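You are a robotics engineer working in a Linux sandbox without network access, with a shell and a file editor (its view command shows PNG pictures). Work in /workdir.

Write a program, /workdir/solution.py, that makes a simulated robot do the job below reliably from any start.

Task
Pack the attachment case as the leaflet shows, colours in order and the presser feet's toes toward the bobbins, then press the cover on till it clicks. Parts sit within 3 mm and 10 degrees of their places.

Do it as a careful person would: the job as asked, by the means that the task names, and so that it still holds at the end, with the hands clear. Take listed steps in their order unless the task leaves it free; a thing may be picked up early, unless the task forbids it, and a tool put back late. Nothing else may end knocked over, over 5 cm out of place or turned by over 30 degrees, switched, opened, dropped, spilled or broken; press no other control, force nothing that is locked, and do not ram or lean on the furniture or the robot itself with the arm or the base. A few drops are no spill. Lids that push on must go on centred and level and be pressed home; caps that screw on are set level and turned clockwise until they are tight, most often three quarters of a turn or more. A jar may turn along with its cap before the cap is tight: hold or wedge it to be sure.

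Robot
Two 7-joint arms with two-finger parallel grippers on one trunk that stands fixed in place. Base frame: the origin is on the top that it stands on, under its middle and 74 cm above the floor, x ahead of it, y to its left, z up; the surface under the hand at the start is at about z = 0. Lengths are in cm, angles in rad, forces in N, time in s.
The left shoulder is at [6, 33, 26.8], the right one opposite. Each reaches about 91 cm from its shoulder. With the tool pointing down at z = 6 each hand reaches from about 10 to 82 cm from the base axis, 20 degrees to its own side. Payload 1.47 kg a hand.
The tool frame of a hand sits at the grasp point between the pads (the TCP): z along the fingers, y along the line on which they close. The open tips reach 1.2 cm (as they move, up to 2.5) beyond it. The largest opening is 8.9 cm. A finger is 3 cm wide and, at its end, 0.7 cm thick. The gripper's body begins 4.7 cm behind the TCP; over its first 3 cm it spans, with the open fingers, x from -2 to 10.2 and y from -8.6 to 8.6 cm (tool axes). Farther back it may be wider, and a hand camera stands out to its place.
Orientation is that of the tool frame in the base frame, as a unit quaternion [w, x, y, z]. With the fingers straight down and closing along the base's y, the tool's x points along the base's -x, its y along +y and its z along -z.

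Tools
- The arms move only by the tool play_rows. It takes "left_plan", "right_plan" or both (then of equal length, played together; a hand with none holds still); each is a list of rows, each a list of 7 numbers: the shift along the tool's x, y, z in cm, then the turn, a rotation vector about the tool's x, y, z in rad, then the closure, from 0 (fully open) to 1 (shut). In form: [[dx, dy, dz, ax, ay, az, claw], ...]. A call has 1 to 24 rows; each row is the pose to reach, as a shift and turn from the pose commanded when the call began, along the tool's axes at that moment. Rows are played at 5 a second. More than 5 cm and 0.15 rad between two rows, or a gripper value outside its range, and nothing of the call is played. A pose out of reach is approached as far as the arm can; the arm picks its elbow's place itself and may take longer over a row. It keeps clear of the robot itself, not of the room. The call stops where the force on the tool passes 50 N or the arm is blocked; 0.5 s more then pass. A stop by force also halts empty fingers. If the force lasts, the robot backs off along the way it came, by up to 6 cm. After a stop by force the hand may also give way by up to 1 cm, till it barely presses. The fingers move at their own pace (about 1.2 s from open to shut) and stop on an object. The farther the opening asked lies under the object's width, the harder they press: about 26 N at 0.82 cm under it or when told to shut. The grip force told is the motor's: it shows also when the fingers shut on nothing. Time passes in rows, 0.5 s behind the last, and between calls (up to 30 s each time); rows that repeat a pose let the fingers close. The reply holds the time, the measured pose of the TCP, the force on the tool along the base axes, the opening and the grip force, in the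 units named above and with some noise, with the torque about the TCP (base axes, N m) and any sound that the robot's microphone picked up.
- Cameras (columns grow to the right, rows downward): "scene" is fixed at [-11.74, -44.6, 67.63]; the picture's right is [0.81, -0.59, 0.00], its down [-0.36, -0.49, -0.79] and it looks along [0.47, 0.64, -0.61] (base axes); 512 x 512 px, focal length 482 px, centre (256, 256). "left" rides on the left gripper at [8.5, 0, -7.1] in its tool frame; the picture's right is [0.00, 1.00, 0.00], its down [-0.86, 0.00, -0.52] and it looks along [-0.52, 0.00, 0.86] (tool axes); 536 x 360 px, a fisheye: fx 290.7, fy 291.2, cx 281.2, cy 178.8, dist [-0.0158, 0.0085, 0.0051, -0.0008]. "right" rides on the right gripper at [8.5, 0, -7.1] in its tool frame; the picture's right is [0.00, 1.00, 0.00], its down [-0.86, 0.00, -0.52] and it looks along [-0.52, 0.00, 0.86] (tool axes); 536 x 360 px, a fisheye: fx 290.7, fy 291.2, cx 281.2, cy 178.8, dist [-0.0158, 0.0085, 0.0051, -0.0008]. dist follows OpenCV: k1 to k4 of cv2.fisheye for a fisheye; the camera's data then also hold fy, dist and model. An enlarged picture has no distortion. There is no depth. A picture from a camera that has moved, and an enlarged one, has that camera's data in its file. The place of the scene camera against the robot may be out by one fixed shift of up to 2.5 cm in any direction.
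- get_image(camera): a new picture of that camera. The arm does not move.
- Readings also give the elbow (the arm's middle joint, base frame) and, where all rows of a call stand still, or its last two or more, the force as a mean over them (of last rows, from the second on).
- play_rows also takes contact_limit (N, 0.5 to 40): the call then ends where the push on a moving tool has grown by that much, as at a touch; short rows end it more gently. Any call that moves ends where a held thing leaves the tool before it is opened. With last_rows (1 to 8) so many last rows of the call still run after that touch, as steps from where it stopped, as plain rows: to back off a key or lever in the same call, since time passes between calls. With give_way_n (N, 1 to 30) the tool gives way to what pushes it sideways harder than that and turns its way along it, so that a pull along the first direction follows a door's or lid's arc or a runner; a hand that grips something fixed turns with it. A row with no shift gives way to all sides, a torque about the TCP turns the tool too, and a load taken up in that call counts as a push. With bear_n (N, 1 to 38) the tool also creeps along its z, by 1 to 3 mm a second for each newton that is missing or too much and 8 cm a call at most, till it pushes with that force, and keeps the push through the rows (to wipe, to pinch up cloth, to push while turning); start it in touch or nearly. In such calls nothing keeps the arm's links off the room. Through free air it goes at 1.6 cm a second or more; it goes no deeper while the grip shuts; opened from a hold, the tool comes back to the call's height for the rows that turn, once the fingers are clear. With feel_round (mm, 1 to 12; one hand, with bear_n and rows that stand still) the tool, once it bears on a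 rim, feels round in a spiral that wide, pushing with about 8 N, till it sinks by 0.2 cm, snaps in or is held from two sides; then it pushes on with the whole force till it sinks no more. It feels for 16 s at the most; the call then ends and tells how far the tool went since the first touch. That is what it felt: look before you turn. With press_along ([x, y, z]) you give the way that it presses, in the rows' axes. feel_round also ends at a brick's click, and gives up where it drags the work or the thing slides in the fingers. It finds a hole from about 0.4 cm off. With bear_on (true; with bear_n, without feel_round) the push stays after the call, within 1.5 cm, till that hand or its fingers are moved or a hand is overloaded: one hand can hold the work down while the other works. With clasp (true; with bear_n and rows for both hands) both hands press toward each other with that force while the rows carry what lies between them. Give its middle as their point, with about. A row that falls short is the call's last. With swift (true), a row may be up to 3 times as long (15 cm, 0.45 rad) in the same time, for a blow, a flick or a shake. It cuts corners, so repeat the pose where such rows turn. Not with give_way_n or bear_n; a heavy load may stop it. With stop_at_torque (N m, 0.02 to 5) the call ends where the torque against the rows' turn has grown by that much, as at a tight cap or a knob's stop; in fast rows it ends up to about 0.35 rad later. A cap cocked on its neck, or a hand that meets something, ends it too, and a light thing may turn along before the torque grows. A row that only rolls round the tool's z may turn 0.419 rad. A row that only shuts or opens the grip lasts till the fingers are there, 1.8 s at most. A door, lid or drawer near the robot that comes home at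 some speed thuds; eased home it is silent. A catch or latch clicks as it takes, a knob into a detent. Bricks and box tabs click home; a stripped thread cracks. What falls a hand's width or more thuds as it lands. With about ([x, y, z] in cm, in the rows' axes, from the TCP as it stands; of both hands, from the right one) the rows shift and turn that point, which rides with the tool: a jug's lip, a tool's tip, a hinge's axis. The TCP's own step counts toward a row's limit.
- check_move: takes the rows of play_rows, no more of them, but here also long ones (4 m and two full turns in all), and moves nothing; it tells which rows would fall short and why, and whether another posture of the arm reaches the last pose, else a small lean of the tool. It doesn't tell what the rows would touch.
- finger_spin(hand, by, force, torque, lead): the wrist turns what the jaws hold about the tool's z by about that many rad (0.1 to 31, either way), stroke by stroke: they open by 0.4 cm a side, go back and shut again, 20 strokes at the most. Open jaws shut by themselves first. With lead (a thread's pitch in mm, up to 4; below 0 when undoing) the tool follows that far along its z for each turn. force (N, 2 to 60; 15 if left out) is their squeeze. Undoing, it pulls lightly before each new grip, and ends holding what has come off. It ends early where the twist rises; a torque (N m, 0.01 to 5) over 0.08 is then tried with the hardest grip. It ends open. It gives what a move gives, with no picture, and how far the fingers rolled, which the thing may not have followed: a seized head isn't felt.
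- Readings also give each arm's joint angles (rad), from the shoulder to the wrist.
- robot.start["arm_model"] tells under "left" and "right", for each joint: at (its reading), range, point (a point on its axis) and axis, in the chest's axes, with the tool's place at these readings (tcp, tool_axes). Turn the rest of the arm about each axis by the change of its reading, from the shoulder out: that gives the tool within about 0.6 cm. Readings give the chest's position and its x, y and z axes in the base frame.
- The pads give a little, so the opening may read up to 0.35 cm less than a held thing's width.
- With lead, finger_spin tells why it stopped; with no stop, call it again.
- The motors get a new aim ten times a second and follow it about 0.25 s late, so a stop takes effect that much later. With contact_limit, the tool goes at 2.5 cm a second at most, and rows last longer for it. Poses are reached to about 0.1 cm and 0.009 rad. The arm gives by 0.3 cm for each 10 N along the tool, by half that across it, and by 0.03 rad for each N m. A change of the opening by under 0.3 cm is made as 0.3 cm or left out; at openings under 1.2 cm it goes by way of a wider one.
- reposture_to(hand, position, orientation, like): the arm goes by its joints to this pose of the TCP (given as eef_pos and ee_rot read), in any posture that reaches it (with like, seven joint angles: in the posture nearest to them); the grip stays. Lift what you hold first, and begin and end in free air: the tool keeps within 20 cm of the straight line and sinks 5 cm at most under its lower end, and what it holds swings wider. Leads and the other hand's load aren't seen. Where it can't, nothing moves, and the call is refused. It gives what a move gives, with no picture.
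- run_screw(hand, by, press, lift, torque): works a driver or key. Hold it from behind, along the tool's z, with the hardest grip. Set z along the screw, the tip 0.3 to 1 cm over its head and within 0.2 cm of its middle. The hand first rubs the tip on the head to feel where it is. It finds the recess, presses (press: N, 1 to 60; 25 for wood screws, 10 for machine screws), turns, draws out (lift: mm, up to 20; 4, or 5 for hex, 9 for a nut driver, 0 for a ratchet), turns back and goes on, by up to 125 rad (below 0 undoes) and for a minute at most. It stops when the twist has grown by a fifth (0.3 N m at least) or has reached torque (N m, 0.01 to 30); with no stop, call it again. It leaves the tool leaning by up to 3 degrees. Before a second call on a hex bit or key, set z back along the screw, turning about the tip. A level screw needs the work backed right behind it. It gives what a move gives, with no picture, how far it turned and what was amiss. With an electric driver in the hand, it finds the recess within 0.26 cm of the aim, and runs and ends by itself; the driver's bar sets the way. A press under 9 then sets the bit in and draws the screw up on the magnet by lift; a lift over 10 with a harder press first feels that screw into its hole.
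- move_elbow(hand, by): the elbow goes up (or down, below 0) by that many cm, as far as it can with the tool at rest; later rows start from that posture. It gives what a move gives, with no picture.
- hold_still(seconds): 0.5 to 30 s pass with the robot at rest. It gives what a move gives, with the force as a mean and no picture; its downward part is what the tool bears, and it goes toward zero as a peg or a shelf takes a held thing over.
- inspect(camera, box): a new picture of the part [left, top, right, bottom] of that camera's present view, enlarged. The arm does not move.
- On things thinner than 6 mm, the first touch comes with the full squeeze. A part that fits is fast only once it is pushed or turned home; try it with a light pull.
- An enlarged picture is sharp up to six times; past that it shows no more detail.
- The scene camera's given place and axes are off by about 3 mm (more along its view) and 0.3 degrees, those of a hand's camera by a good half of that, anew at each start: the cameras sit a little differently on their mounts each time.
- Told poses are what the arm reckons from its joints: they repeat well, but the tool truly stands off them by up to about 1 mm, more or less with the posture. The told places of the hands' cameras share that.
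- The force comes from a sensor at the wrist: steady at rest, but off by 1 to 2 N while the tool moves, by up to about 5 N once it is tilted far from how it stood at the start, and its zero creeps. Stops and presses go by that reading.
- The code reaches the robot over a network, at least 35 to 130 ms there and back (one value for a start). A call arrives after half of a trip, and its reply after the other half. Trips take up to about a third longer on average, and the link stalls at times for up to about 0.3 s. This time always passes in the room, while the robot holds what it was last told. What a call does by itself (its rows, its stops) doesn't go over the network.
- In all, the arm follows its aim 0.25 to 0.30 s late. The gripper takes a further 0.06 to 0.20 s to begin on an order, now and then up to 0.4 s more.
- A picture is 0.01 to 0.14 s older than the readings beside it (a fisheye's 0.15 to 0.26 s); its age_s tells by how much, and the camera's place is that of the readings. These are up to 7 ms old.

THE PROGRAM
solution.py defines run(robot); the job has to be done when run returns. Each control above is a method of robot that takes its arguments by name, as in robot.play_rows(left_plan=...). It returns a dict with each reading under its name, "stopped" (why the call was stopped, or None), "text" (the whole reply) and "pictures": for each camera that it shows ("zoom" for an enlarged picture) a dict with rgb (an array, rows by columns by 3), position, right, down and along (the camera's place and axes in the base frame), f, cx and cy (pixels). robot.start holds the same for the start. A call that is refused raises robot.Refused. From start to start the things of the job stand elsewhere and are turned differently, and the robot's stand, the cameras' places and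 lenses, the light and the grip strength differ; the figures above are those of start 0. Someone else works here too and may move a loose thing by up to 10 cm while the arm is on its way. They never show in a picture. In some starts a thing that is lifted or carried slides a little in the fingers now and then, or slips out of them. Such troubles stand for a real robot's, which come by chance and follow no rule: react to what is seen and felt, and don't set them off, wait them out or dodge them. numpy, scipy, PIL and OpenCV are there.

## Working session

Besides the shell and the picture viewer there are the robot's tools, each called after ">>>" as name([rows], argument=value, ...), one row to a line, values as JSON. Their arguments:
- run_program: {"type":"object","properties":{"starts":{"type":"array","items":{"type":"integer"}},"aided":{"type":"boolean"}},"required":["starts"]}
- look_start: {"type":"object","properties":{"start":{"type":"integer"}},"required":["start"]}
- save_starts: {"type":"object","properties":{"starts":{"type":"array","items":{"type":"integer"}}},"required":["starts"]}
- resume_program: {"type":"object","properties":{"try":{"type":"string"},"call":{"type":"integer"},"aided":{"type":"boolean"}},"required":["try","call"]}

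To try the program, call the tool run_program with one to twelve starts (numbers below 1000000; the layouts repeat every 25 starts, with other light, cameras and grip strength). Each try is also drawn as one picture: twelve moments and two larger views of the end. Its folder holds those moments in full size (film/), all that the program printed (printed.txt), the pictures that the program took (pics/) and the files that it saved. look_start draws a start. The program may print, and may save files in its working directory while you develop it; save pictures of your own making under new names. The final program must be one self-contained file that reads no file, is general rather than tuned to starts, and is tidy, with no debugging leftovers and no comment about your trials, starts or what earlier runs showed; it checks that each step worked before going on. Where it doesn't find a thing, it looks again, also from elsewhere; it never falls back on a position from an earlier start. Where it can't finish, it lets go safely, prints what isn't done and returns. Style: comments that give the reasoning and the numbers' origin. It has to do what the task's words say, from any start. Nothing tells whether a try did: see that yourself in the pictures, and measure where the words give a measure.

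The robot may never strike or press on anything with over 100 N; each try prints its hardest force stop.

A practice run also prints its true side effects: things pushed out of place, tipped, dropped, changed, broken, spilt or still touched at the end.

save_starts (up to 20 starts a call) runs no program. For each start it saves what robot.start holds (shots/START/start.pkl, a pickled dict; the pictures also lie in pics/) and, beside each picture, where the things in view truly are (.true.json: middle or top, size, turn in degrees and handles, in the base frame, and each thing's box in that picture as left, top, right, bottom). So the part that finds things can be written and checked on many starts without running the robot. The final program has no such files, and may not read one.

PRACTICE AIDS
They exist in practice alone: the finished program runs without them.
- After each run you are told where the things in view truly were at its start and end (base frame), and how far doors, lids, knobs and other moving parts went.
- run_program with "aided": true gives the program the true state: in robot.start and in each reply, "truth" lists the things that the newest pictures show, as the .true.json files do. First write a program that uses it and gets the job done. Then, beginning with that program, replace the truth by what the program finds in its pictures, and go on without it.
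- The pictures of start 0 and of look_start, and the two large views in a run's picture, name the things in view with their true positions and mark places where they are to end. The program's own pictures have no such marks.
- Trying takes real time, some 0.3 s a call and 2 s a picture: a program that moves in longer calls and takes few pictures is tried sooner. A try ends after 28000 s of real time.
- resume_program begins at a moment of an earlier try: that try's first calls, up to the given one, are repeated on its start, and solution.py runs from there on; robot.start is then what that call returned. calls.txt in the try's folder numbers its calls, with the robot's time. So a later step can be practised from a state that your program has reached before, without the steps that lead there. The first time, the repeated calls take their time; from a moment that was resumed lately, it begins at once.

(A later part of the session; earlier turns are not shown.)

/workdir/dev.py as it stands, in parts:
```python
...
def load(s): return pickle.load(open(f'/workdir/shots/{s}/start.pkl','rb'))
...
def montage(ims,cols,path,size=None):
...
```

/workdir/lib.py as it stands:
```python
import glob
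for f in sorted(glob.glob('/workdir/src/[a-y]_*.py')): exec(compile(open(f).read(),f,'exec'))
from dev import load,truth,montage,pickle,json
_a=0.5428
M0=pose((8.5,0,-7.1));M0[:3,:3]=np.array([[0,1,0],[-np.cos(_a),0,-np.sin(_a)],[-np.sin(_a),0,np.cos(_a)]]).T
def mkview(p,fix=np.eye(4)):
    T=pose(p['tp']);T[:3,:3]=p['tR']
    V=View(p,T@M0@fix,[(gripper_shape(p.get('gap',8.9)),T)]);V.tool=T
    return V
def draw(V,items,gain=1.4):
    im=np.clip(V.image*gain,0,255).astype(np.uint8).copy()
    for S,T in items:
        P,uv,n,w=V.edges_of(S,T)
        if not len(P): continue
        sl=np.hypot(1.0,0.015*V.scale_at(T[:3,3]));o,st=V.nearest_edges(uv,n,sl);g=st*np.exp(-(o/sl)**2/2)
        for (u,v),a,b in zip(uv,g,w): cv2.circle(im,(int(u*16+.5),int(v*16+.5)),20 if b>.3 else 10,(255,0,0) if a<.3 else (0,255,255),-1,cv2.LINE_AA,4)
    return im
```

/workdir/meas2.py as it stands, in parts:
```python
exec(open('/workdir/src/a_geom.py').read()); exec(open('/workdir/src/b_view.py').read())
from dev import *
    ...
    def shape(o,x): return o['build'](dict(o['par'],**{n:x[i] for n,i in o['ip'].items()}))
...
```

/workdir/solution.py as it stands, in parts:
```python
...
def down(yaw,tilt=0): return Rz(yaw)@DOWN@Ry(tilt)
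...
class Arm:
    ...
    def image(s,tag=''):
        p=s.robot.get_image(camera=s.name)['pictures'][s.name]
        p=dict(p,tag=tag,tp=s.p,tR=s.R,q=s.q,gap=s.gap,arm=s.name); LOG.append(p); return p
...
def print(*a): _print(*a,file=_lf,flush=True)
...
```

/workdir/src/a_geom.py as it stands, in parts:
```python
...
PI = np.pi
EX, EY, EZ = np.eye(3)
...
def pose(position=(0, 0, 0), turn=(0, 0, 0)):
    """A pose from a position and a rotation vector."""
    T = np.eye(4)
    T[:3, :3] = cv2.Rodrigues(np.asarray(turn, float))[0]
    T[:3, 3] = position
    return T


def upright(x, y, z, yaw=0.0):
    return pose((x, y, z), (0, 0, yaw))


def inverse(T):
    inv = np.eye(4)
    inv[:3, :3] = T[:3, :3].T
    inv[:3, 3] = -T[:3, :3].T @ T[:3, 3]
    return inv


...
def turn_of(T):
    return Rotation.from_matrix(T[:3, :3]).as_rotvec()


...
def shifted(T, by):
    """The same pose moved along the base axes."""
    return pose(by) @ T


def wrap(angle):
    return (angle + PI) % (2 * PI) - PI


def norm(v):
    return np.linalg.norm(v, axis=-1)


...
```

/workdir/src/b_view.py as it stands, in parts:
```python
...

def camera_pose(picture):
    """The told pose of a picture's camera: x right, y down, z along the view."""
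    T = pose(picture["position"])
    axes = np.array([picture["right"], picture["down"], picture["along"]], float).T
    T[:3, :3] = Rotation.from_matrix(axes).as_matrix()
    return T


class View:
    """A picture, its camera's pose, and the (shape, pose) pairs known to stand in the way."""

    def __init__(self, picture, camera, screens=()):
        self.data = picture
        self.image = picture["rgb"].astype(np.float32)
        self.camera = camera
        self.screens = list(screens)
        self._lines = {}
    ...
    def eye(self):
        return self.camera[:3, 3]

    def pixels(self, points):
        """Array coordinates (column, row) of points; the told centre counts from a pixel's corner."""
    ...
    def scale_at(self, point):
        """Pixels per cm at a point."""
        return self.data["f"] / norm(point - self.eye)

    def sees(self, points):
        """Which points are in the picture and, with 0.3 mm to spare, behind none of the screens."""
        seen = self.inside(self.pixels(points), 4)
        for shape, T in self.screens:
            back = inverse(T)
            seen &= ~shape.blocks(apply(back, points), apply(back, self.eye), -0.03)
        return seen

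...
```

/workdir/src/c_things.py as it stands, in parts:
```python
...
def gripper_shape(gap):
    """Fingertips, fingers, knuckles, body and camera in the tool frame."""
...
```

View /workdir/v/a.png

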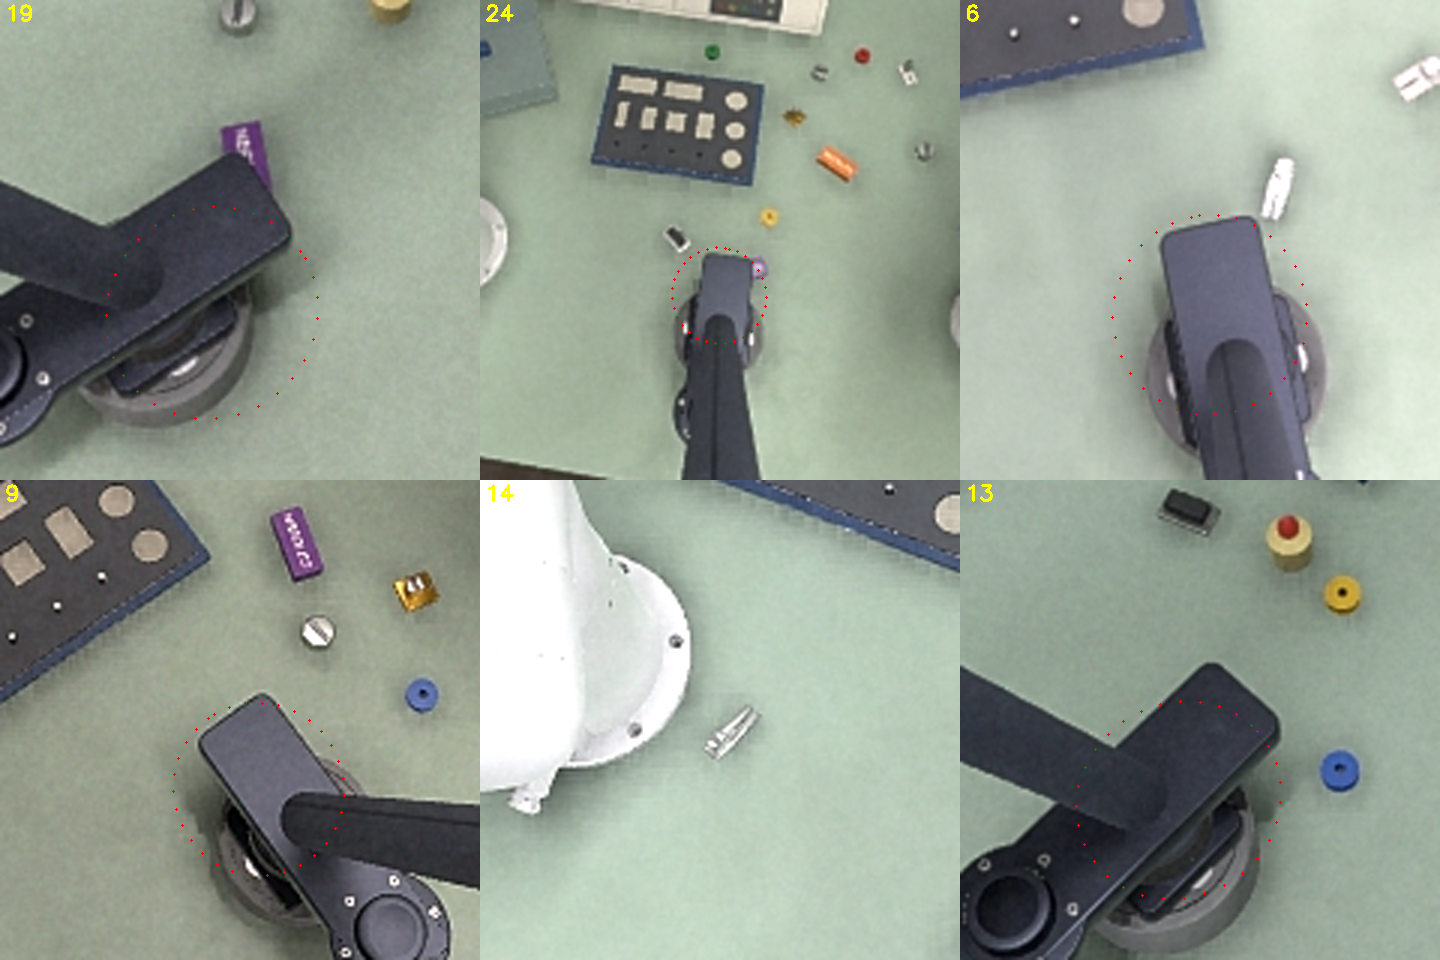

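```bash
cd /workdir && python - <<'E'
import re
s=open('src/b_view.py').read()
a=s.index('def camera_pose');b=s.index('class View')
open('src/b_view.py','w').write(s[:a]+s[b:])
s=open('src/a_geom.py').read()
s=s.replace('''def wrap(angle):''','''def between(a, b, cm, rad=0.13):
    """Even steps from pose a (left out) to pose b; play_rows takes 0.15 rad a row at most."""
    shift, turn = b[:3, 3] - a[:3, 3], turn_of(inverse(a) @ b)
    n = int(max(norm(shift) / cm, norm(turn) / rad)) + 1
    return [shifted(a @ pose(turn=turn * k / n), shift * k / n) for k in range(1, n + 1)]


def wrap(angle):''')
open('src/a_geom.py','w').write(s)
E
cat > src/d_arm.py <<'E'


# ----------------------------------------------------------------------------
# An arm with its hand and camera
# ----------------------------------------------------------------------------

OPEN = 8.9
# The hand camera in the tool frame, as described: it looks 31 degrees in toward the fingers.
MOUNT = pose((8.5, 0, -7.1), (0, -0.5428, 0)) @ pose(turn=(0, 0, PI / 2))


class Mishap(Exception):
    """A step did not work out; the job looks again and goes on from what it then sees."""


def hand_pose(position, yaw, tilt=0.0):
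    """Fingers down, the camera looking toward yaw; a tilt of 0.54 turns its view straight down."""
    return upright(*position, yaw) @ pose(turn=(0, PI + tilt, 0))


def heading(T):
    """The yaw of hand_pose: the line on which the jaws close stays about level."""
    return np.arctan2(-T[0, 1], T[1, 1])


class Arm:
    def __init__(self, robot, name):
        self.robot, self.name = robot, name
        model, chest = robot.start["arm_model"][name], np.array(robot.start["chest position"])
        self.pivots, self.axes = np.array(model["point"]) + chest, np.array(model["axis"])
        self.zero, self.limits = np.array(model["at"]), np.array(model["range"]).T
        self.home = pose(model["tcp"] + chest)
        self.home[:3, :3] = Rotation.from_matrix(np.transpose(model["tool_axes"])).as_matrix()
        self.shoulder = self.pivots[0]
        self.side = np.sign(self.shoulder[1])
        self.mount, self.calibrated = MOUNT, False
        self.asked = OPEN
        self.read(robot.start)

    def read(self, reply):
        w, x, y, z = reply[self.name + "_ee_rot"]
        self.T = pose(reply[self.name + "_eef_pos"], Rotation.from_quat([x, y, z, w]).as_rotvec())
        self.joints = np.array(reply[self.name + "_joint angles"])
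        self.gap = reply[self.name + "_finger_gap"]
        self.force = np.array(reply[self.name + "_contact_force"])
        self.stopped = reply["stopped"]
        self.heard = str(reply.get("heard") or "")
        self.time = reply["time"]  # DBG
        if self.stopped or self.heard: log(self.name, "STOP", self.stopped, "HEARD", self.heard, "at", self.T[:3, 3].round(2), "gap", self.gap, "F", self.force)  # DBG

    def chain(self, joints):
        """The tool's pose and the joints' pivots and axes at these joint angles."""
        R, shift = np.eye(3), np.zeros(3)
        pivots, axes = np.empty((7, 3)), np.empty((7, 3))
        for i, angle in enumerate(joints - self.zero):
            pivots[i], axes[i] = R @ self.pivots[i] + shift, R @ self.axes[i]
            R = R @ cv2.Rodrigues(self.axes[i] * angle)[0]
            shift = pivots[i] - R @ self.pivots[i]
        T = pose(shift)
        T[:3, :3] = R
        return T @ self.home, pivots, axes

    def solve(self, joints, goal):
        """The joint angles at a nearby goal, or None. Like the robot, it moves the joints least."""
        for _ in range(8):
            T, pivots, axes = self.chain(joints)
            # 30 cm, about a link's length, weigh as much as one rad.
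            error = np.r_[(goal - T)[:3, 3] / 30, cv2.Rodrigues(goal[:3, :3] @ T[:3, :3].T)[0].ravel()]
            if norm(error) < 0.003:
                # 0.12 rad off the stops: at a stop the robot would swing its elbow out instead.
                return joints if (abs(joints - self.limits.mean(0)) < np.ptp(self.limits, axis=0) / 2 - 0.12).all() else None
            J = np.vstack([np.cross(axes, T[:3, 3] - pivots).T / 30, axes.T])
            joints = joints + J.T @ np.linalg.solve(J @ J.T + 1e-4 * np.eye(6), error)
        return None

    def links(self, joints):
        """Middles of balls that, 7 cm in radius, take in the arm from shoulder to flange."""
        _, pivots, axes = self.chain(joints)
        bend = pivots[4] + axes[4] * (axes[4] @ (pivots[3] - pivots[4]))
        knots = (pivots[1], pivots[2], pivots[3], bend, pivots[4], pivots[6])
        return np.vstack([np.linspace(a, b, n) for a, b, n in zip(knots, knots[1:], (5, 2, 2, 7, 3))])

    def bearing(self, T):
        return np.arctan2(T[1, 3] - self.shoulder[1], T[0, 3] - self.shoulder[0])

    def twist(self, T):
        """About the last joint's angle: 0 with the camera on the far side, at its stop near pi."""
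        return wrap(heading(T) - self.bearing(T) - PI)

    def rows(self, start, poses):
        closure = float(np.clip(1 - self.asked / OPEN, 0, 1))
        steps = [inverse(start) @ T for T in poses]
        return {self.name + "_plan": [[*map(float, (*S[:3, 3], *turn_of(S))), closure] for S in steps]}

    def play(self, poses, **options):
        """Runs through the poses, a row each; returns why it was stopped, or None."""
        # 20 rows a call keep a call's turn under half a circle.
        for first in range(0, len(poses), 20):
            lead_in = between(self.T, poses[first], 4.9, 0.145)
            if len(lead_in) > 2:
                raise Mishap("the arm fell short of its way")
            self.read(self.robot.play_rows(**self.rows(self.T, lead_in + poses[first + 1:first + 20]), **options))
            if self.stopped:
                return self.stopped
        return None

    def follow(self, poses):
        """A move through free air; a row at rest at its end lets the arm settle."""
        if self.play(poses + poses[-1:]):
            raise Mishap("the move was stopped: " + self.stopped)
        if norm((self.T - poses[-1])[:3, 3]) > 0.6:
            raise Mishap("the arm fell short of its goal")

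    def land(self, goal):
        """Arrives within 0.2 mm. The robot ignores a last 1 mm or 0.009 rad, so the last row is longer."""
        near = shifted(goal, 0.3 * EZ) @ pose(turn=(0, 0, 0.025))
        self.follow(between(self.T, near, 1.5) + [goal, goal])

    def set_gap(self, gap):
        self.asked = min(gap, OPEN)
        self.play([self.T] * 3)

    def would_follow(self, poses):
        """Asks the robot, which knows its reach and its own body best."""
        picks = np.unique(np.linspace(0, len(poses) - 1, 24).astype(int))
        reply = self.robot.check_move(**self.rows(self.T, [poses[i] for i in picks]))
        log("check", {k: v for k, v in reply.items() if k != "pictures"})  # DBG
        return not reply.get(self.name + " hand would fall short")

    def view(self, picture):
        # The told camera pose is off by more than the tool's pose with the mount behind it.
        view = View(picture, self.T @ self.mount, [(gripper_shape(self.gap), self.T)])
        keep(self, view)  # DBG
        return view

    def look(self):
        return self.view(self.robot.get_image(camera=self.name)["pictures"][self.name])

    def zoom(self, point, radius):
        """An enlarged picture of a ball round a point, as far as the camera has it in view."""
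        whole = View(self.robot.start["pictures"][self.name], self.T @ self.mount)
        middle, half = whole.pixels(point), radius * whole.scale_at(point)
        size = np.array(whole.image.shape[1::-1]) - 1
        middle = np.clip(middle, 4, size - 4)
        box = np.r_[np.maximum(middle - half, 0), np.minimum(middle + half, size)]
        return self.view(self.robot.inspect(camera=self.name, box=[int(v) for v in box])["pictures"]["zoom"])
E
cat > src/z_debug.py <<'E'


import pickle as _pk
_LF = open("log.txt", "w"); _PF = open("z.pkl", "wb"); _ST = {"tag": "", "n": 0, "arms": []}
np.set_printoptions(suppress=True, linewidth=200, precision=3)
def log(*a):
    print("%6.1f" % max([x.time for x in _ST["arms"]] + [0]), *a, file=_LF, flush=True)
def tag(t): _ST["tag"] = t
def keep(arm, view):
    p = {k: v for k, v in view.data.items() if k != "rgb"}
    p.update(png=cv2.imencode(".png", view.data["rgb"])[1], tag=_ST["tag"], T=arm.T, mount=arm.mount, gap=arm.gap, arm=arm.name, q=arm.joints, n=_ST["n"], time=arm.time)
    view.n = _ST["n"]; _ST["n"] += 1
    _pk.dump(p, _PF); _PF.flush()
E
cat > build.py <<'E'
import glob,sys
mode=sys.argv[1] if len(sys.argv)>1 else 'debug'
files=sorted(glob.glob('/workdir/src/[a-y]_*.py'))
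if mode=='final':
    out=''.join(l for f in files for l in open(f) if not l.rstrip().endswith('# DBG'))
else:
    out=''.join(open(f).read() for f in files+['/workdir/src/z_debug.py']+sys.argv[2:])
compile(out,'solution.py','exec')
open('/workdir/solution.py','w').write(out);print(mode,out.count('\n'),'lines')
E
cat > ex/s1.py <<'E'


def run(robot):
    arms=[Arm(robot,n) for n in('left','right')];_ST['arms']=arms
    things={}
    for A in arms:
        A.follow(between(A.T,shifted(A.T,(36-A.T[2,3])*EZ),4.5))
    for A in arms[::-1]:
        log(A.name,A.joints,A.twist(A.T))
        A.read(robot.move_elbow(hand=A.name,by=15));log(A.name,A.joints,A.twist(A.T),A.T[:3,3])
        p0=A.T[:3,3].copy();tw0=A.twist(A.T);tilt0=0
        tw0+=2*PI*round((A.side*A.joints[6]-tw0)/(2*PI))
        sg=np.sign(tw0)
        for k,tw in enumerate((sg*1.6,0,-sg*1.6)):
            p1=np.array([34,A.side*23,36.]);tw1=tw+A.side*.34
            n=int(max(norm(p1-p0)/4,(abs(tw1-tw0)+abs(A.bearing(pose(p1))-A.bearing(pose(p0))))/.12))+1;P=[]
            for t in np.linspace(0,1,n+1)[1:]:
                p=p0+(p1-p0)*t;P.append(hand_pose(p,A.bearing(pose(p))+PI+tw0+(tw1-tw0)*t,tilt0+(.3-tilt0)*t))
            q=A.joints
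            for T in P:
                if q is not None:q=A.solve(q,T)
            if k==0:A.would_follow(P)
            A.follow(P);log(A.name,'pred',q,'got',A.joints)
            p0,tw0,tilt0=p1,tw1,.3
            tag('survey');V=A.look()
            rep=robot.get_image(camera=A.name) if False else None
E
python build.py debug ex/s1.py && python -c "
from lib import *
print(abs(MOUNT-M0).max())"
```

```text
debug 743 lines
6.123233995736766e-17
```

>>> run_program(starts=[0,3,21])

```text
start 0: the program ran to its end; ended at 28 s after 18 calls; force stops 0; side effects: none; picture: runs/012_start0/film.png
truly, at the start (base frame, cm): plastic bobbin middle [36.2, -18.1, 0.5], turned 48.0 degrees; plastic bobbin middle [29.9, 2.7, 0.5], turned 133.0 degrees; plastic bobbin middle [46.7, 11.9, 0.5], turned -155.0 degrees; plastic bobbin middle [24.0, 1.7, 0.5], turned 100.0 degrees; bobbin case middle [44.3, 5.8, 0.7], turned 122.0 degrees; bobbin case middle [47.4, -13.8, 0.7], turned -128.0 degrees; zip foot middle [17.0, 4.8, 1.2], turned -97.0 degrees; gliding foot middle [46.0, -2.3, 1.2], turned 130.0 degrees; hemming foot middle [24.0, -2.8, 1.2], turned 7.0 degrees; needle pack middle [51.3, 2.5, 0.8], turned -14.0 degrees; needle pack middle [38.4, 3.2, 0.8], turned 155.0 degrees; oil bottle middle [40.4, -5.6, 2.1], turned -32.0 degrees; seam guide middle [58.2, -9.1, 0.8], turned -10.0 degrees; clear cover middle [37.6, 55.6, 3.5], turned -94.0 degrees; attachment case middle [36.0, 23.5, 1.3], turned -90.0 degrees; case leaflet middle [62.3, 29.6, 13.3], turned -90.0 degrees
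truly, at the end (base frame, cm): plastic bobbin middle [36.2, -18.1, 0.5], turned 48.0 degrees; plastic bobbin middle [29.9, 2.7, 0.5], turned 133.0 degrees; plastic bobbin middle [46.7, 11.9, 0.5], turned -155.0 degrees; plastic bobbin middle [24.0, 1.7, 0.5], turned 100.0 degrees; bobbin case middle [44.3, 5.8, 0.7], turned 122.0 degrees; bobbin case middle [47.4, -13.8, 0.7], turned -128.0 degrees; zip foot middle [17.0, 4.8, 1.2], turned -97.0 degrees; gliding foot middle [46.0, -2.3, 1.2], turned 130.0 degrees; hemming foot middle [24.0, -2.8, 1.2], turned 7.0 degrees; needle pack middle [51.3, 2.5, 0.8], turned -14.0 degrees; needle pack middle [38.4, 3.2, 0.8], turned 155.0 degrees; oil bottle middle [40.4, -5.6, 2.1], turned -32.0 degrees; seam guide middle [58.2, -9.1, 0.8], turned -10.0 degrees; clear cover middle [37.6, 55.6, 3.5], turned -94.0 degrees; attachment case middle [36.0, 23.5, 1.3], turned -90.0 degrees; case leaflet middle [62.3, 29.6, 13.3], turned -90.0 degrees

start 3: the program ran to its end; ended at 27 s after 18 calls; force stops 0; side effects: none; picture: runs/012_start3/film.png
truly, at the start (base frame, cm): plastic bobbin middle [9.2, -19.4, 0.5], turned 35.0 degrees; plastic bobbin middle [36.8, -36.1, 0.5], turned 25.0 degrees; plastic bobbin middle [40.6, -55.4, 0.5], turned -89.0 degrees; plastic bobbin middle [54.4, -36.9, 0.5], turned -165.0 degrees; bobbin case middle [19.3, -41.0, 0.7], turned 99.0 degrees; bobbin case middle [40.0, -44.4, 0.7], turned 173.0 degrees; zip foot middle [31.5, -38.8, 1.2], turned -19.0 degrees; gliding foot middle [22.7, -34.6, 1.2], turned -65.0 degrees; hemming foot middle [49.5, -34.7, 1.2], turned -122.0 degrees; needle pack middle [33.6, -29.1, 0.8], turned 101.0 degrees; needle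 pack middle [18.7, -2.3, 0.8], turned -136.0 degrees; oil bottle middle [14.6, -21.0, 2.1], turned -59.0 degrees; seam guide middle [25.5, -50.9, 0.8], turned -115.0 degrees; clear cover middle [20.0, 14.5, 3.5], turned 23.0 degrees; case leaflet middle [52.8, -6.6, 13.3], turned -83.0 degrees; attachment case middle [31.0, -11.5, 1.3], turned -90.0 degrees
truly, at the end (base frame, cm): plastic bobbin middle [9.2, -19.4, 0.5], turned 35.0 degrees; plastic bobbin middle [36.8, -36.1, 0.5], turned 25.0 degrees; plastic bobbin middle [40.6, -55.4, 0.5], turned -89.0 degrees; plastic bobbin middle [54.4, -36.9, 0.5], turned -165.0 degrees; bobbin case middle [19.3, -41.0, 0.7], turned 99.0 degrees; bobbin case middle [40.0, -44.4, 0.7], turned 173.0 degrees; zip foot middle [31.5, -38.8, 1.2], turned -19.0 degrees; gliding foot middle [22.7, -34.6, 1.2], turned -65.0 degrees; hemming foot middle [49.5, -34.7, 1.2], turned -122.0 degrees; needle pack middle [33.6, -29.1, 0.8], turned 101.0 degrees; needle pack middle [18.7, -2.3, 0.8], turned -136.0 degrees; oil bottle middle [14.6, -21.0, 2.1], turned -59.0 degrees; seam guide middle [25.5, -50.9, 0.8], turned -115.0 degrees; clear cover middle [20.0, 14.5, 3.5], turned 23.0 degrees; case leaflet middle [52.8, -6.6, 13.3], turned -83.0 degrees; attachment case middle [31.0, -11.5, 1.3], turned -90.0 degrees

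start 21: the program crashed; ended at 19 s after 13 calls; force stops 0; side effects: none; picture: runs/012_start21/film.png
truly, at the start (base frame, cm): plastic bobbin middle [21.9, -19.1, 0.5], turned 105.0 degrees; plastic bobbin middle [44.2, -30.4, 0.5], turned 74.0 degrees; plastic bobbin middle [64.3, -44.0, 0.5], turned 113.0 degrees; plastic bobbin middle [15.5, -28.7, 0.5], turned -155.0 degrees; bobbin case middle [38.6, -64.5, 0.7], turned -13.0 degrees; bobbin case middle [20.8, -49.8, 0.7], turned 99.0 degrees; zip foot middle [47.9, -25.8, 1.2], turned -123.0 degrees; gliding foot middle [24.5, -9.3, 1.2], turned 138.0 degrees; hemming foot middle [28.6, -35.0, 1.2], turned 123.0 degrees; needle pack middle [40.4, -57.6, 0.8], turned 64.0 degrees; needle pack middle [32.9, -41.3, 0.8], turned -10.0 degrees; oil bottle middle [50.5, -31.7, 2.1], turned -31.0 degrees; seam guide middle [38.3, -33.5, 0.8], turned 127.0 degrees; clear cover middle [19.9, 7.2, 3.5], turned 11.0 degrees; case leaflet middle [57.3, -0.3, 13.3], turned -84.0 degrees; attachment case middle [36.0, -16.5, 1.3], turned -90.0 degrees
truly, at the end (base frame, cm): plastic bobbin middle [21.9, -19.1, 0.5], turned 105.0 degrees; plastic bobbin middle [44.2, -30.4, 0.5], turned 74.0 degrees; plastic bobbin middle [64.3, -44.0, 0.5], turned 113.0 degrees; plastic bobbin middle [15.5, -28.7, 0.5], turned -155.0 degrees; bobbin case middle [38.6, -64.5, 0.7], turned -13.0 degrees; bobbin case middle [20.8, -49.8, 0.7], turned 99.0 degrees; zip foot middle [47.9, -25.8, 1.2], turned -123.0 degrees; gliding foot middle [24.5, -9.3, 1.2], turned 138.0 degrees; hemming foot middle [28.6, -35.0, 1.2], turned 123.0 degrees; needle pack middle [40.4, -57.6, 0.8], turned 64.0 degrees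; needle pack middle [32.9, -41.3, 0.8], turned -10.0 degrees; oil bottle middle [50.5, -31.7, 2.1], turned -31.0 degrees; seam guide middle [38.3, -33.5, 0.8], turned 127.0 degrees; clear cover middle [19.9, 7.2, 3.5], turned 11.0 degrees; attachment case middle [36.0, -16.5, 1.3], turned -90.0 degrees; case leaflet middle [57.3, -0.3, 13.3], turned -84.0 degrees
Traceback (most recent call last):
  File "solution.py", line 740, in run
    A.follow(P);log(A.name,'pred',q,'got',A.joints)
    ~~~~~~~~^^^
  File "solution.py", line 668, in follow
    raise Mishap("the move was stopped: " + self.stopped)
<run_path>.Mishap: the move was stopped: stopped in row 12 (left hand): the arm was blocked (forearm on something outside); the commanded pose is now the measured one
```

```bash
cd /workdir && cat runs/012_start0/log.txt runs/012_start21/log.txt | cut -c1-400; cat >> lib.py <<'E'
def pics(run):
    out=[];f=open(f'/workdir/runs/{run}/z.pkl','rb')
    while True:
        try:p=pickle.load(f)
        except EOFError:break
        p['rgb']=cv2.imdecode(p.pop('png'),1);out.append(p)
    return out
def pv(p,mount=None):
    V=View(p,p['T']@(p['mount'] if mount is None else mount),[(gripper_shape(p['gap']),p['T'])]);V.tool=p['T'];return V
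def log(*a):pass
def tag(*a):pass
np.set_printoptions(suppress=True,linewidth=200,precision=3)
E
python -c "
from lib import *
montage([np.clip(p['rgb']*1.3,0,255).astype(np.uint8) for r in('012_start0','012_start3') for p in pics(r)],3,'v/a.png')"
```

```text
   2.6 right [ 1.382 -0.559 -0.768  2.    -0.377  1.564 -2.443] 2.8136372237107476
   4.2 right [ 0.553 -0.363 -0.182  2.018 -0.065  1.48  -2.752] 2.815245604496205 [ 41.18 -21.09  35.98]
   4.2 check {'stopped': None, 'text': 'every row is in reach', 'every row is in reach': ''}
   8.1 right pred [ 0.246 -0.663 -0.097  2.277  0.239  1.486 -1.45 ] got [ 0.253 -0.665 -0.103  2.276  0.239  1.487 -1.452]
  11.8 right pred [-0.257 -0.967  0.398  2.421  0.326  1.344 -0.   ] got [-0.274 -0.97   0.412  2.419  0.333  1.347 -0.003]
  15.5 right pred [-0.917 -1.036  0.821  2.102  0.406  1.757  1.323] got [-0.909 -1.035  0.815  2.107  0.403  1.754  1.323]
  15.5 left [ 0.656 -0.415 -0.279  2.049 -0.112  1.492 -2.733] -2.846036212183103
  16.6 left [ 0.656 -0.414 -0.279  2.049 -0.112  1.492 -2.733] -2.846036212183103 [40.41 22.52 36.  ]
  16.6 check {'stopped': None, 'text': 'every row is in reach', 'every row is in reach': ''}
  20.4 left pred [ 0.332 -0.67  -0.154  2.28   0.201  1.475 -1.408] got [ 0.33  -0.67  -0.155  2.278  0.204  1.477 -1.407]
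  24.2 left pred [-0.188 -0.946  0.364  2.425  0.28   1.327  0.046] got [-0.19  -0.949  0.367  2.426  0.279  1.326  0.044]
  27.9 left pred [-0.843 -0.973  0.812  2.109  0.357  1.726  1.389] got [-0.84  -0.981  0.81   2.114  0.358  1.721  1.384]
   2.0 right [-1.075 -0.473  0.433  2.065  0.19   1.511  2.443] -2.636932314319469
   3.2 right [-0.75  -0.428  0.194  2.068  0.079  1.494  2.557] -2.6372042016441997 [ 36.97 -49.94  35.97]
   3.2 check {'stopped': None, 'text': 'every row is in reach', 'every row is in reach': ''}
   6.6 right pred [-0.207 -0.606  0.535  2.13   0.004  1.629  1.831] got [-0.208 -0.606  0.534  2.128  0.003  1.628  1.827]
  10.3 right pred [ 0.35  -0.856  0.054  2.433 -0.075  1.286  0.399] got [ 0.358 -0.857  0.049  2.435 -0.08   1.285  0.407]
  14.0 right pred [ 0.951 -0.827 -0.531  2.283 -0.121  1.459 -1.055] got [ 0.941 -0.826 -0.527  2.283 -0.115  1.457 -1.059]
  14.0 left [ 0.792  0.148  0.112  1.484 -0.016  1.51  -2.236] -2.2481925839811674
  15.0 left [ 0.792  0.148  0.112  1.484 -0.016  1.51  -2.236] -2.2481925839811674 [38.43 -7.33 36.  ]
  15.0 check {'stopped': None, 'text': 'every row is in reach', 'every row is in reach': ''}
  18.7 left STOP stopped in row 12 (left hand): the arm was blocked (forearm on something outside); the commanded pose is now the measured one HEARD  at [34.97 16.23 35.91] gap 8.87 F [ 0.3  0.5 -0.4]
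```

View /workdir/v/a.png

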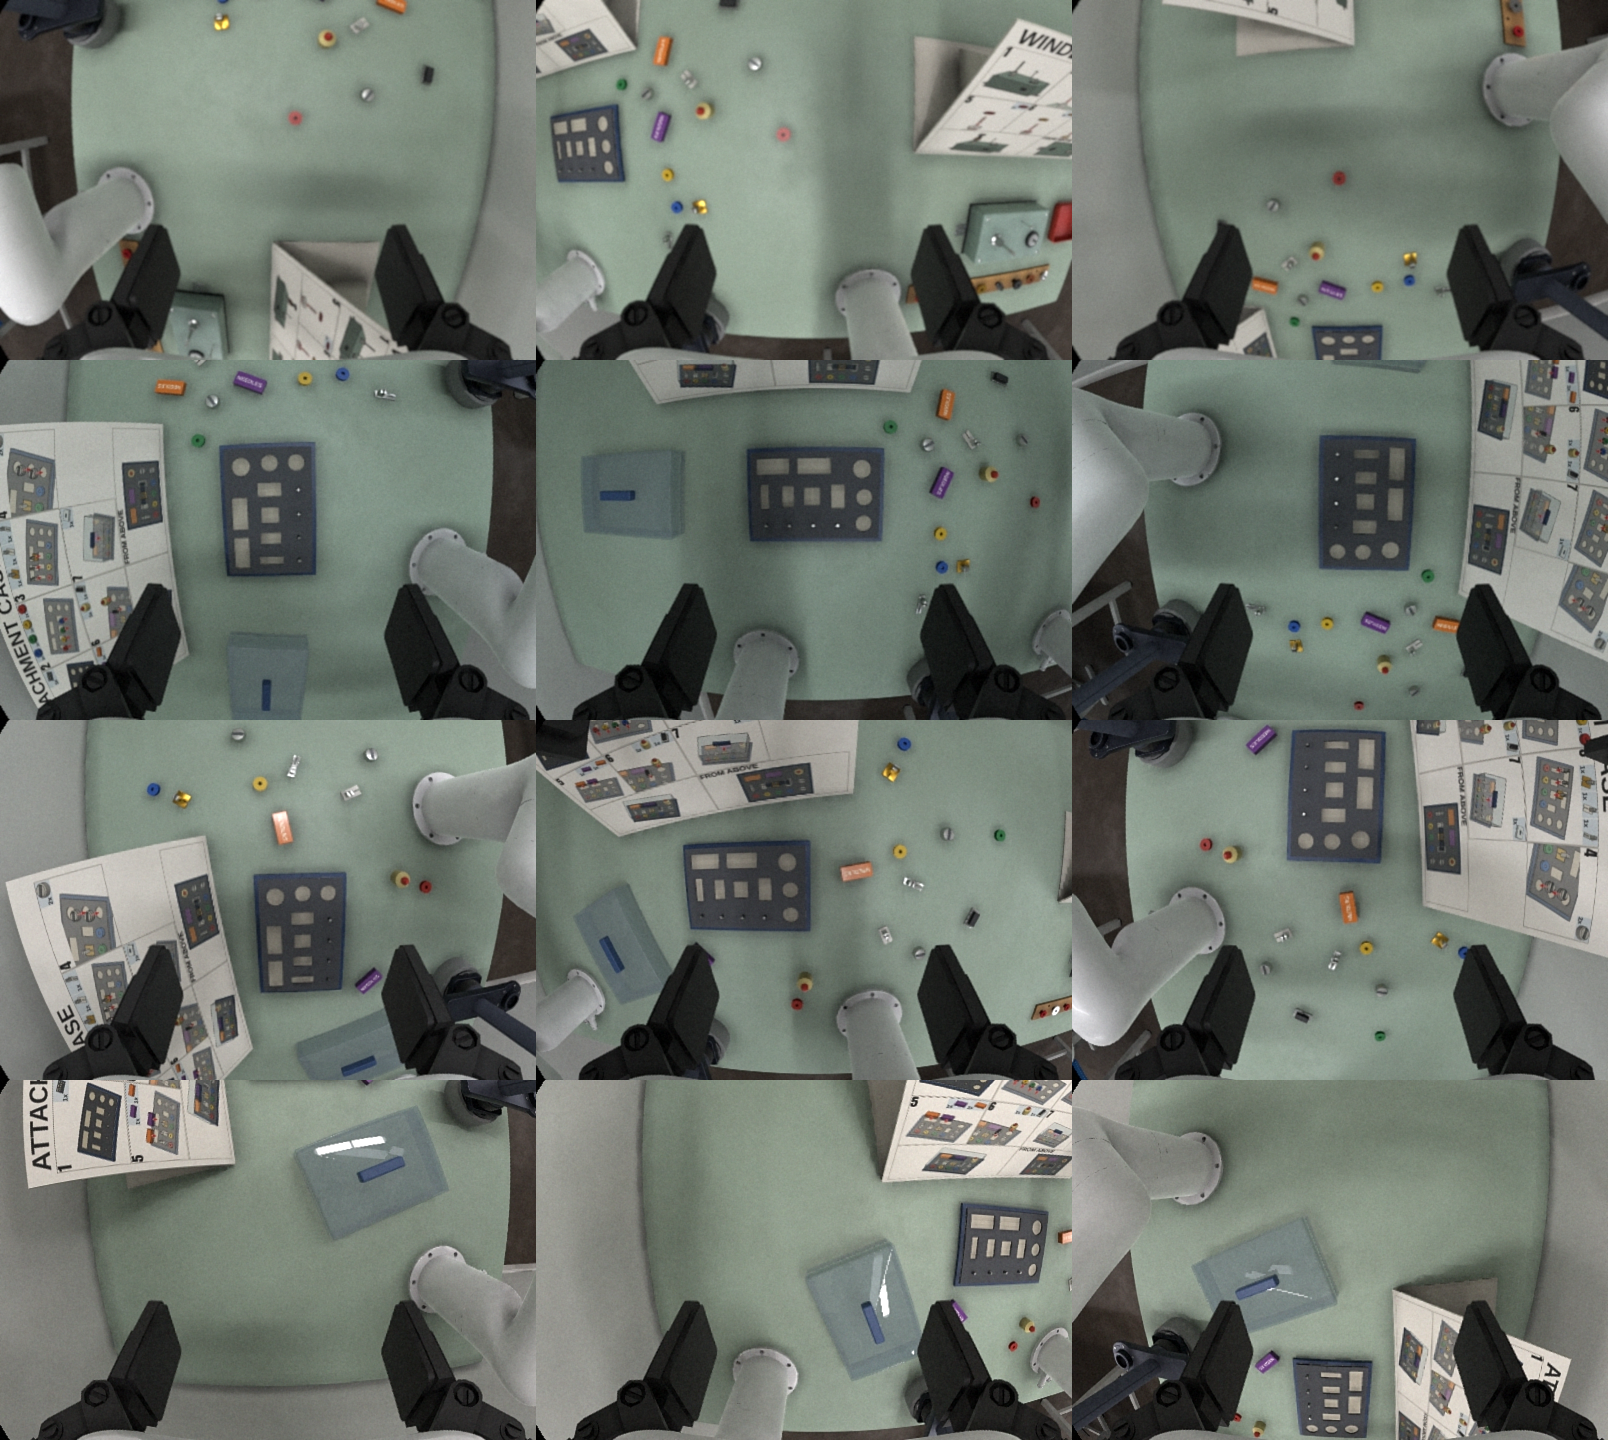

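View /workdir/runs/012_start21/film.png

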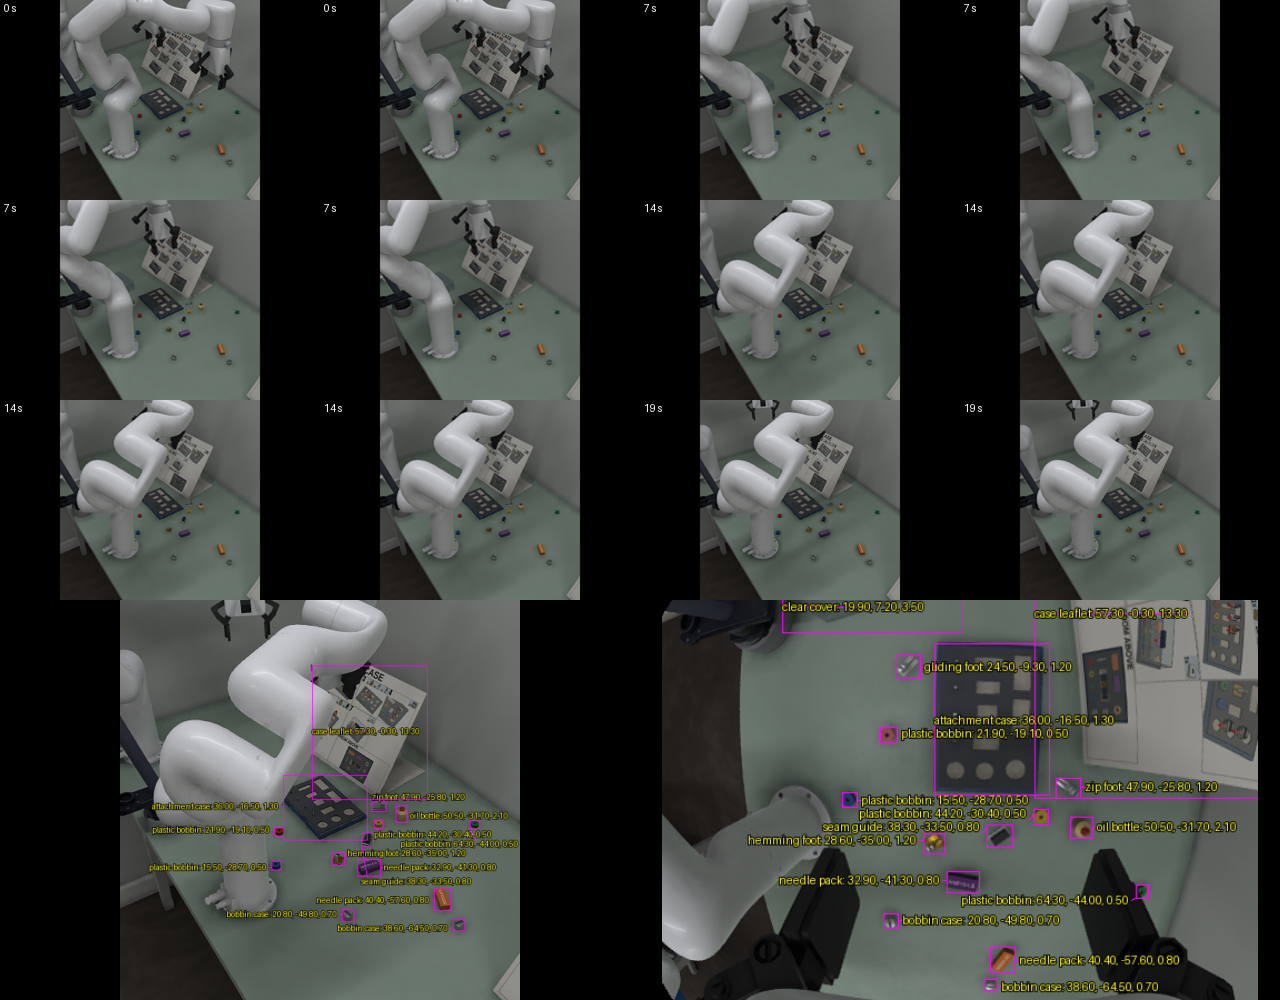

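```bash
cd /workdir && cat >> lib.py <<'E'
class FakeRobot:
    def __init__(s,n): s.start=load(n)
_ST={'arms':[]}
E
cat > tmp.py <<'E'
from lib import *
A=Arm(FakeRobot(21),'left')
q=np.array([ 0.792,0.148,0.112,1.484,-0.016,1.51,-2.236]);p0=np.array([38.43,-7.33,36]);tw0=-2.248;p1=np.array([34,23,36.]);tw1=-1.6+.34
for t in np.linspace(0,1,25)[1:]:
    p=p0+(p1-p0)*t;q=A.solve(q,hand_pose(p,A.bearing(pose(p))+PI+tw0+(tw1-tw0)*t,.3*t));L=A.links(q)
    if t>.6:print(p,L[L[:,1].argmax()],L[:,1].argmax())
for s in range(25):
    R=FakeRobot(s);A=Arm(R,'left');print(s,round(A.links(A.joints)[:,1].max(),1),end='; ')
E
python tmp.py
```

```text
[35.661 11.626 36.   ] [-2.545 38.705 54.238] 4
[35.477 12.89  36.   ] [-3.456 39.048 53.864] 4
[35.292 14.154 36.   ] [-4.383 39.341 53.454] 4
[35.108 15.417 36.   ] [-5.326 39.577 53.01 ] 4
[34.923 16.681 36.   ] [-6.283 39.75  52.531] 4
[34.738 17.945 36.   ] [-7.25  39.855 52.019] 4
[34.554 19.209 36.   ] [-8.223 39.886 51.475] 4
[34.369 20.472 36.   ] [-9.199 39.837 50.901] 4
[34.185 21.736 36.   ] [-10.172  39.703  50.299] 4
[34. 23. 36.] [-6.538 39.629 60.595] 8
0 40.3; 1 50.2; 2 38.1; 3 33.0; 4 44.0; 5 37.2; 6 33.0; 7 56.7; 8 33.0; 9 33.0; 10 51.5; 11 48.8; 12 33.0; 13 45.5; 14 47.2; 15 45.0; 16 42.0; 17 45.6; 18 40.1; 19 58.4; 20 46.6; 21 33.0; 22 45.8; 23 33.0; 24 33.0; 
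```

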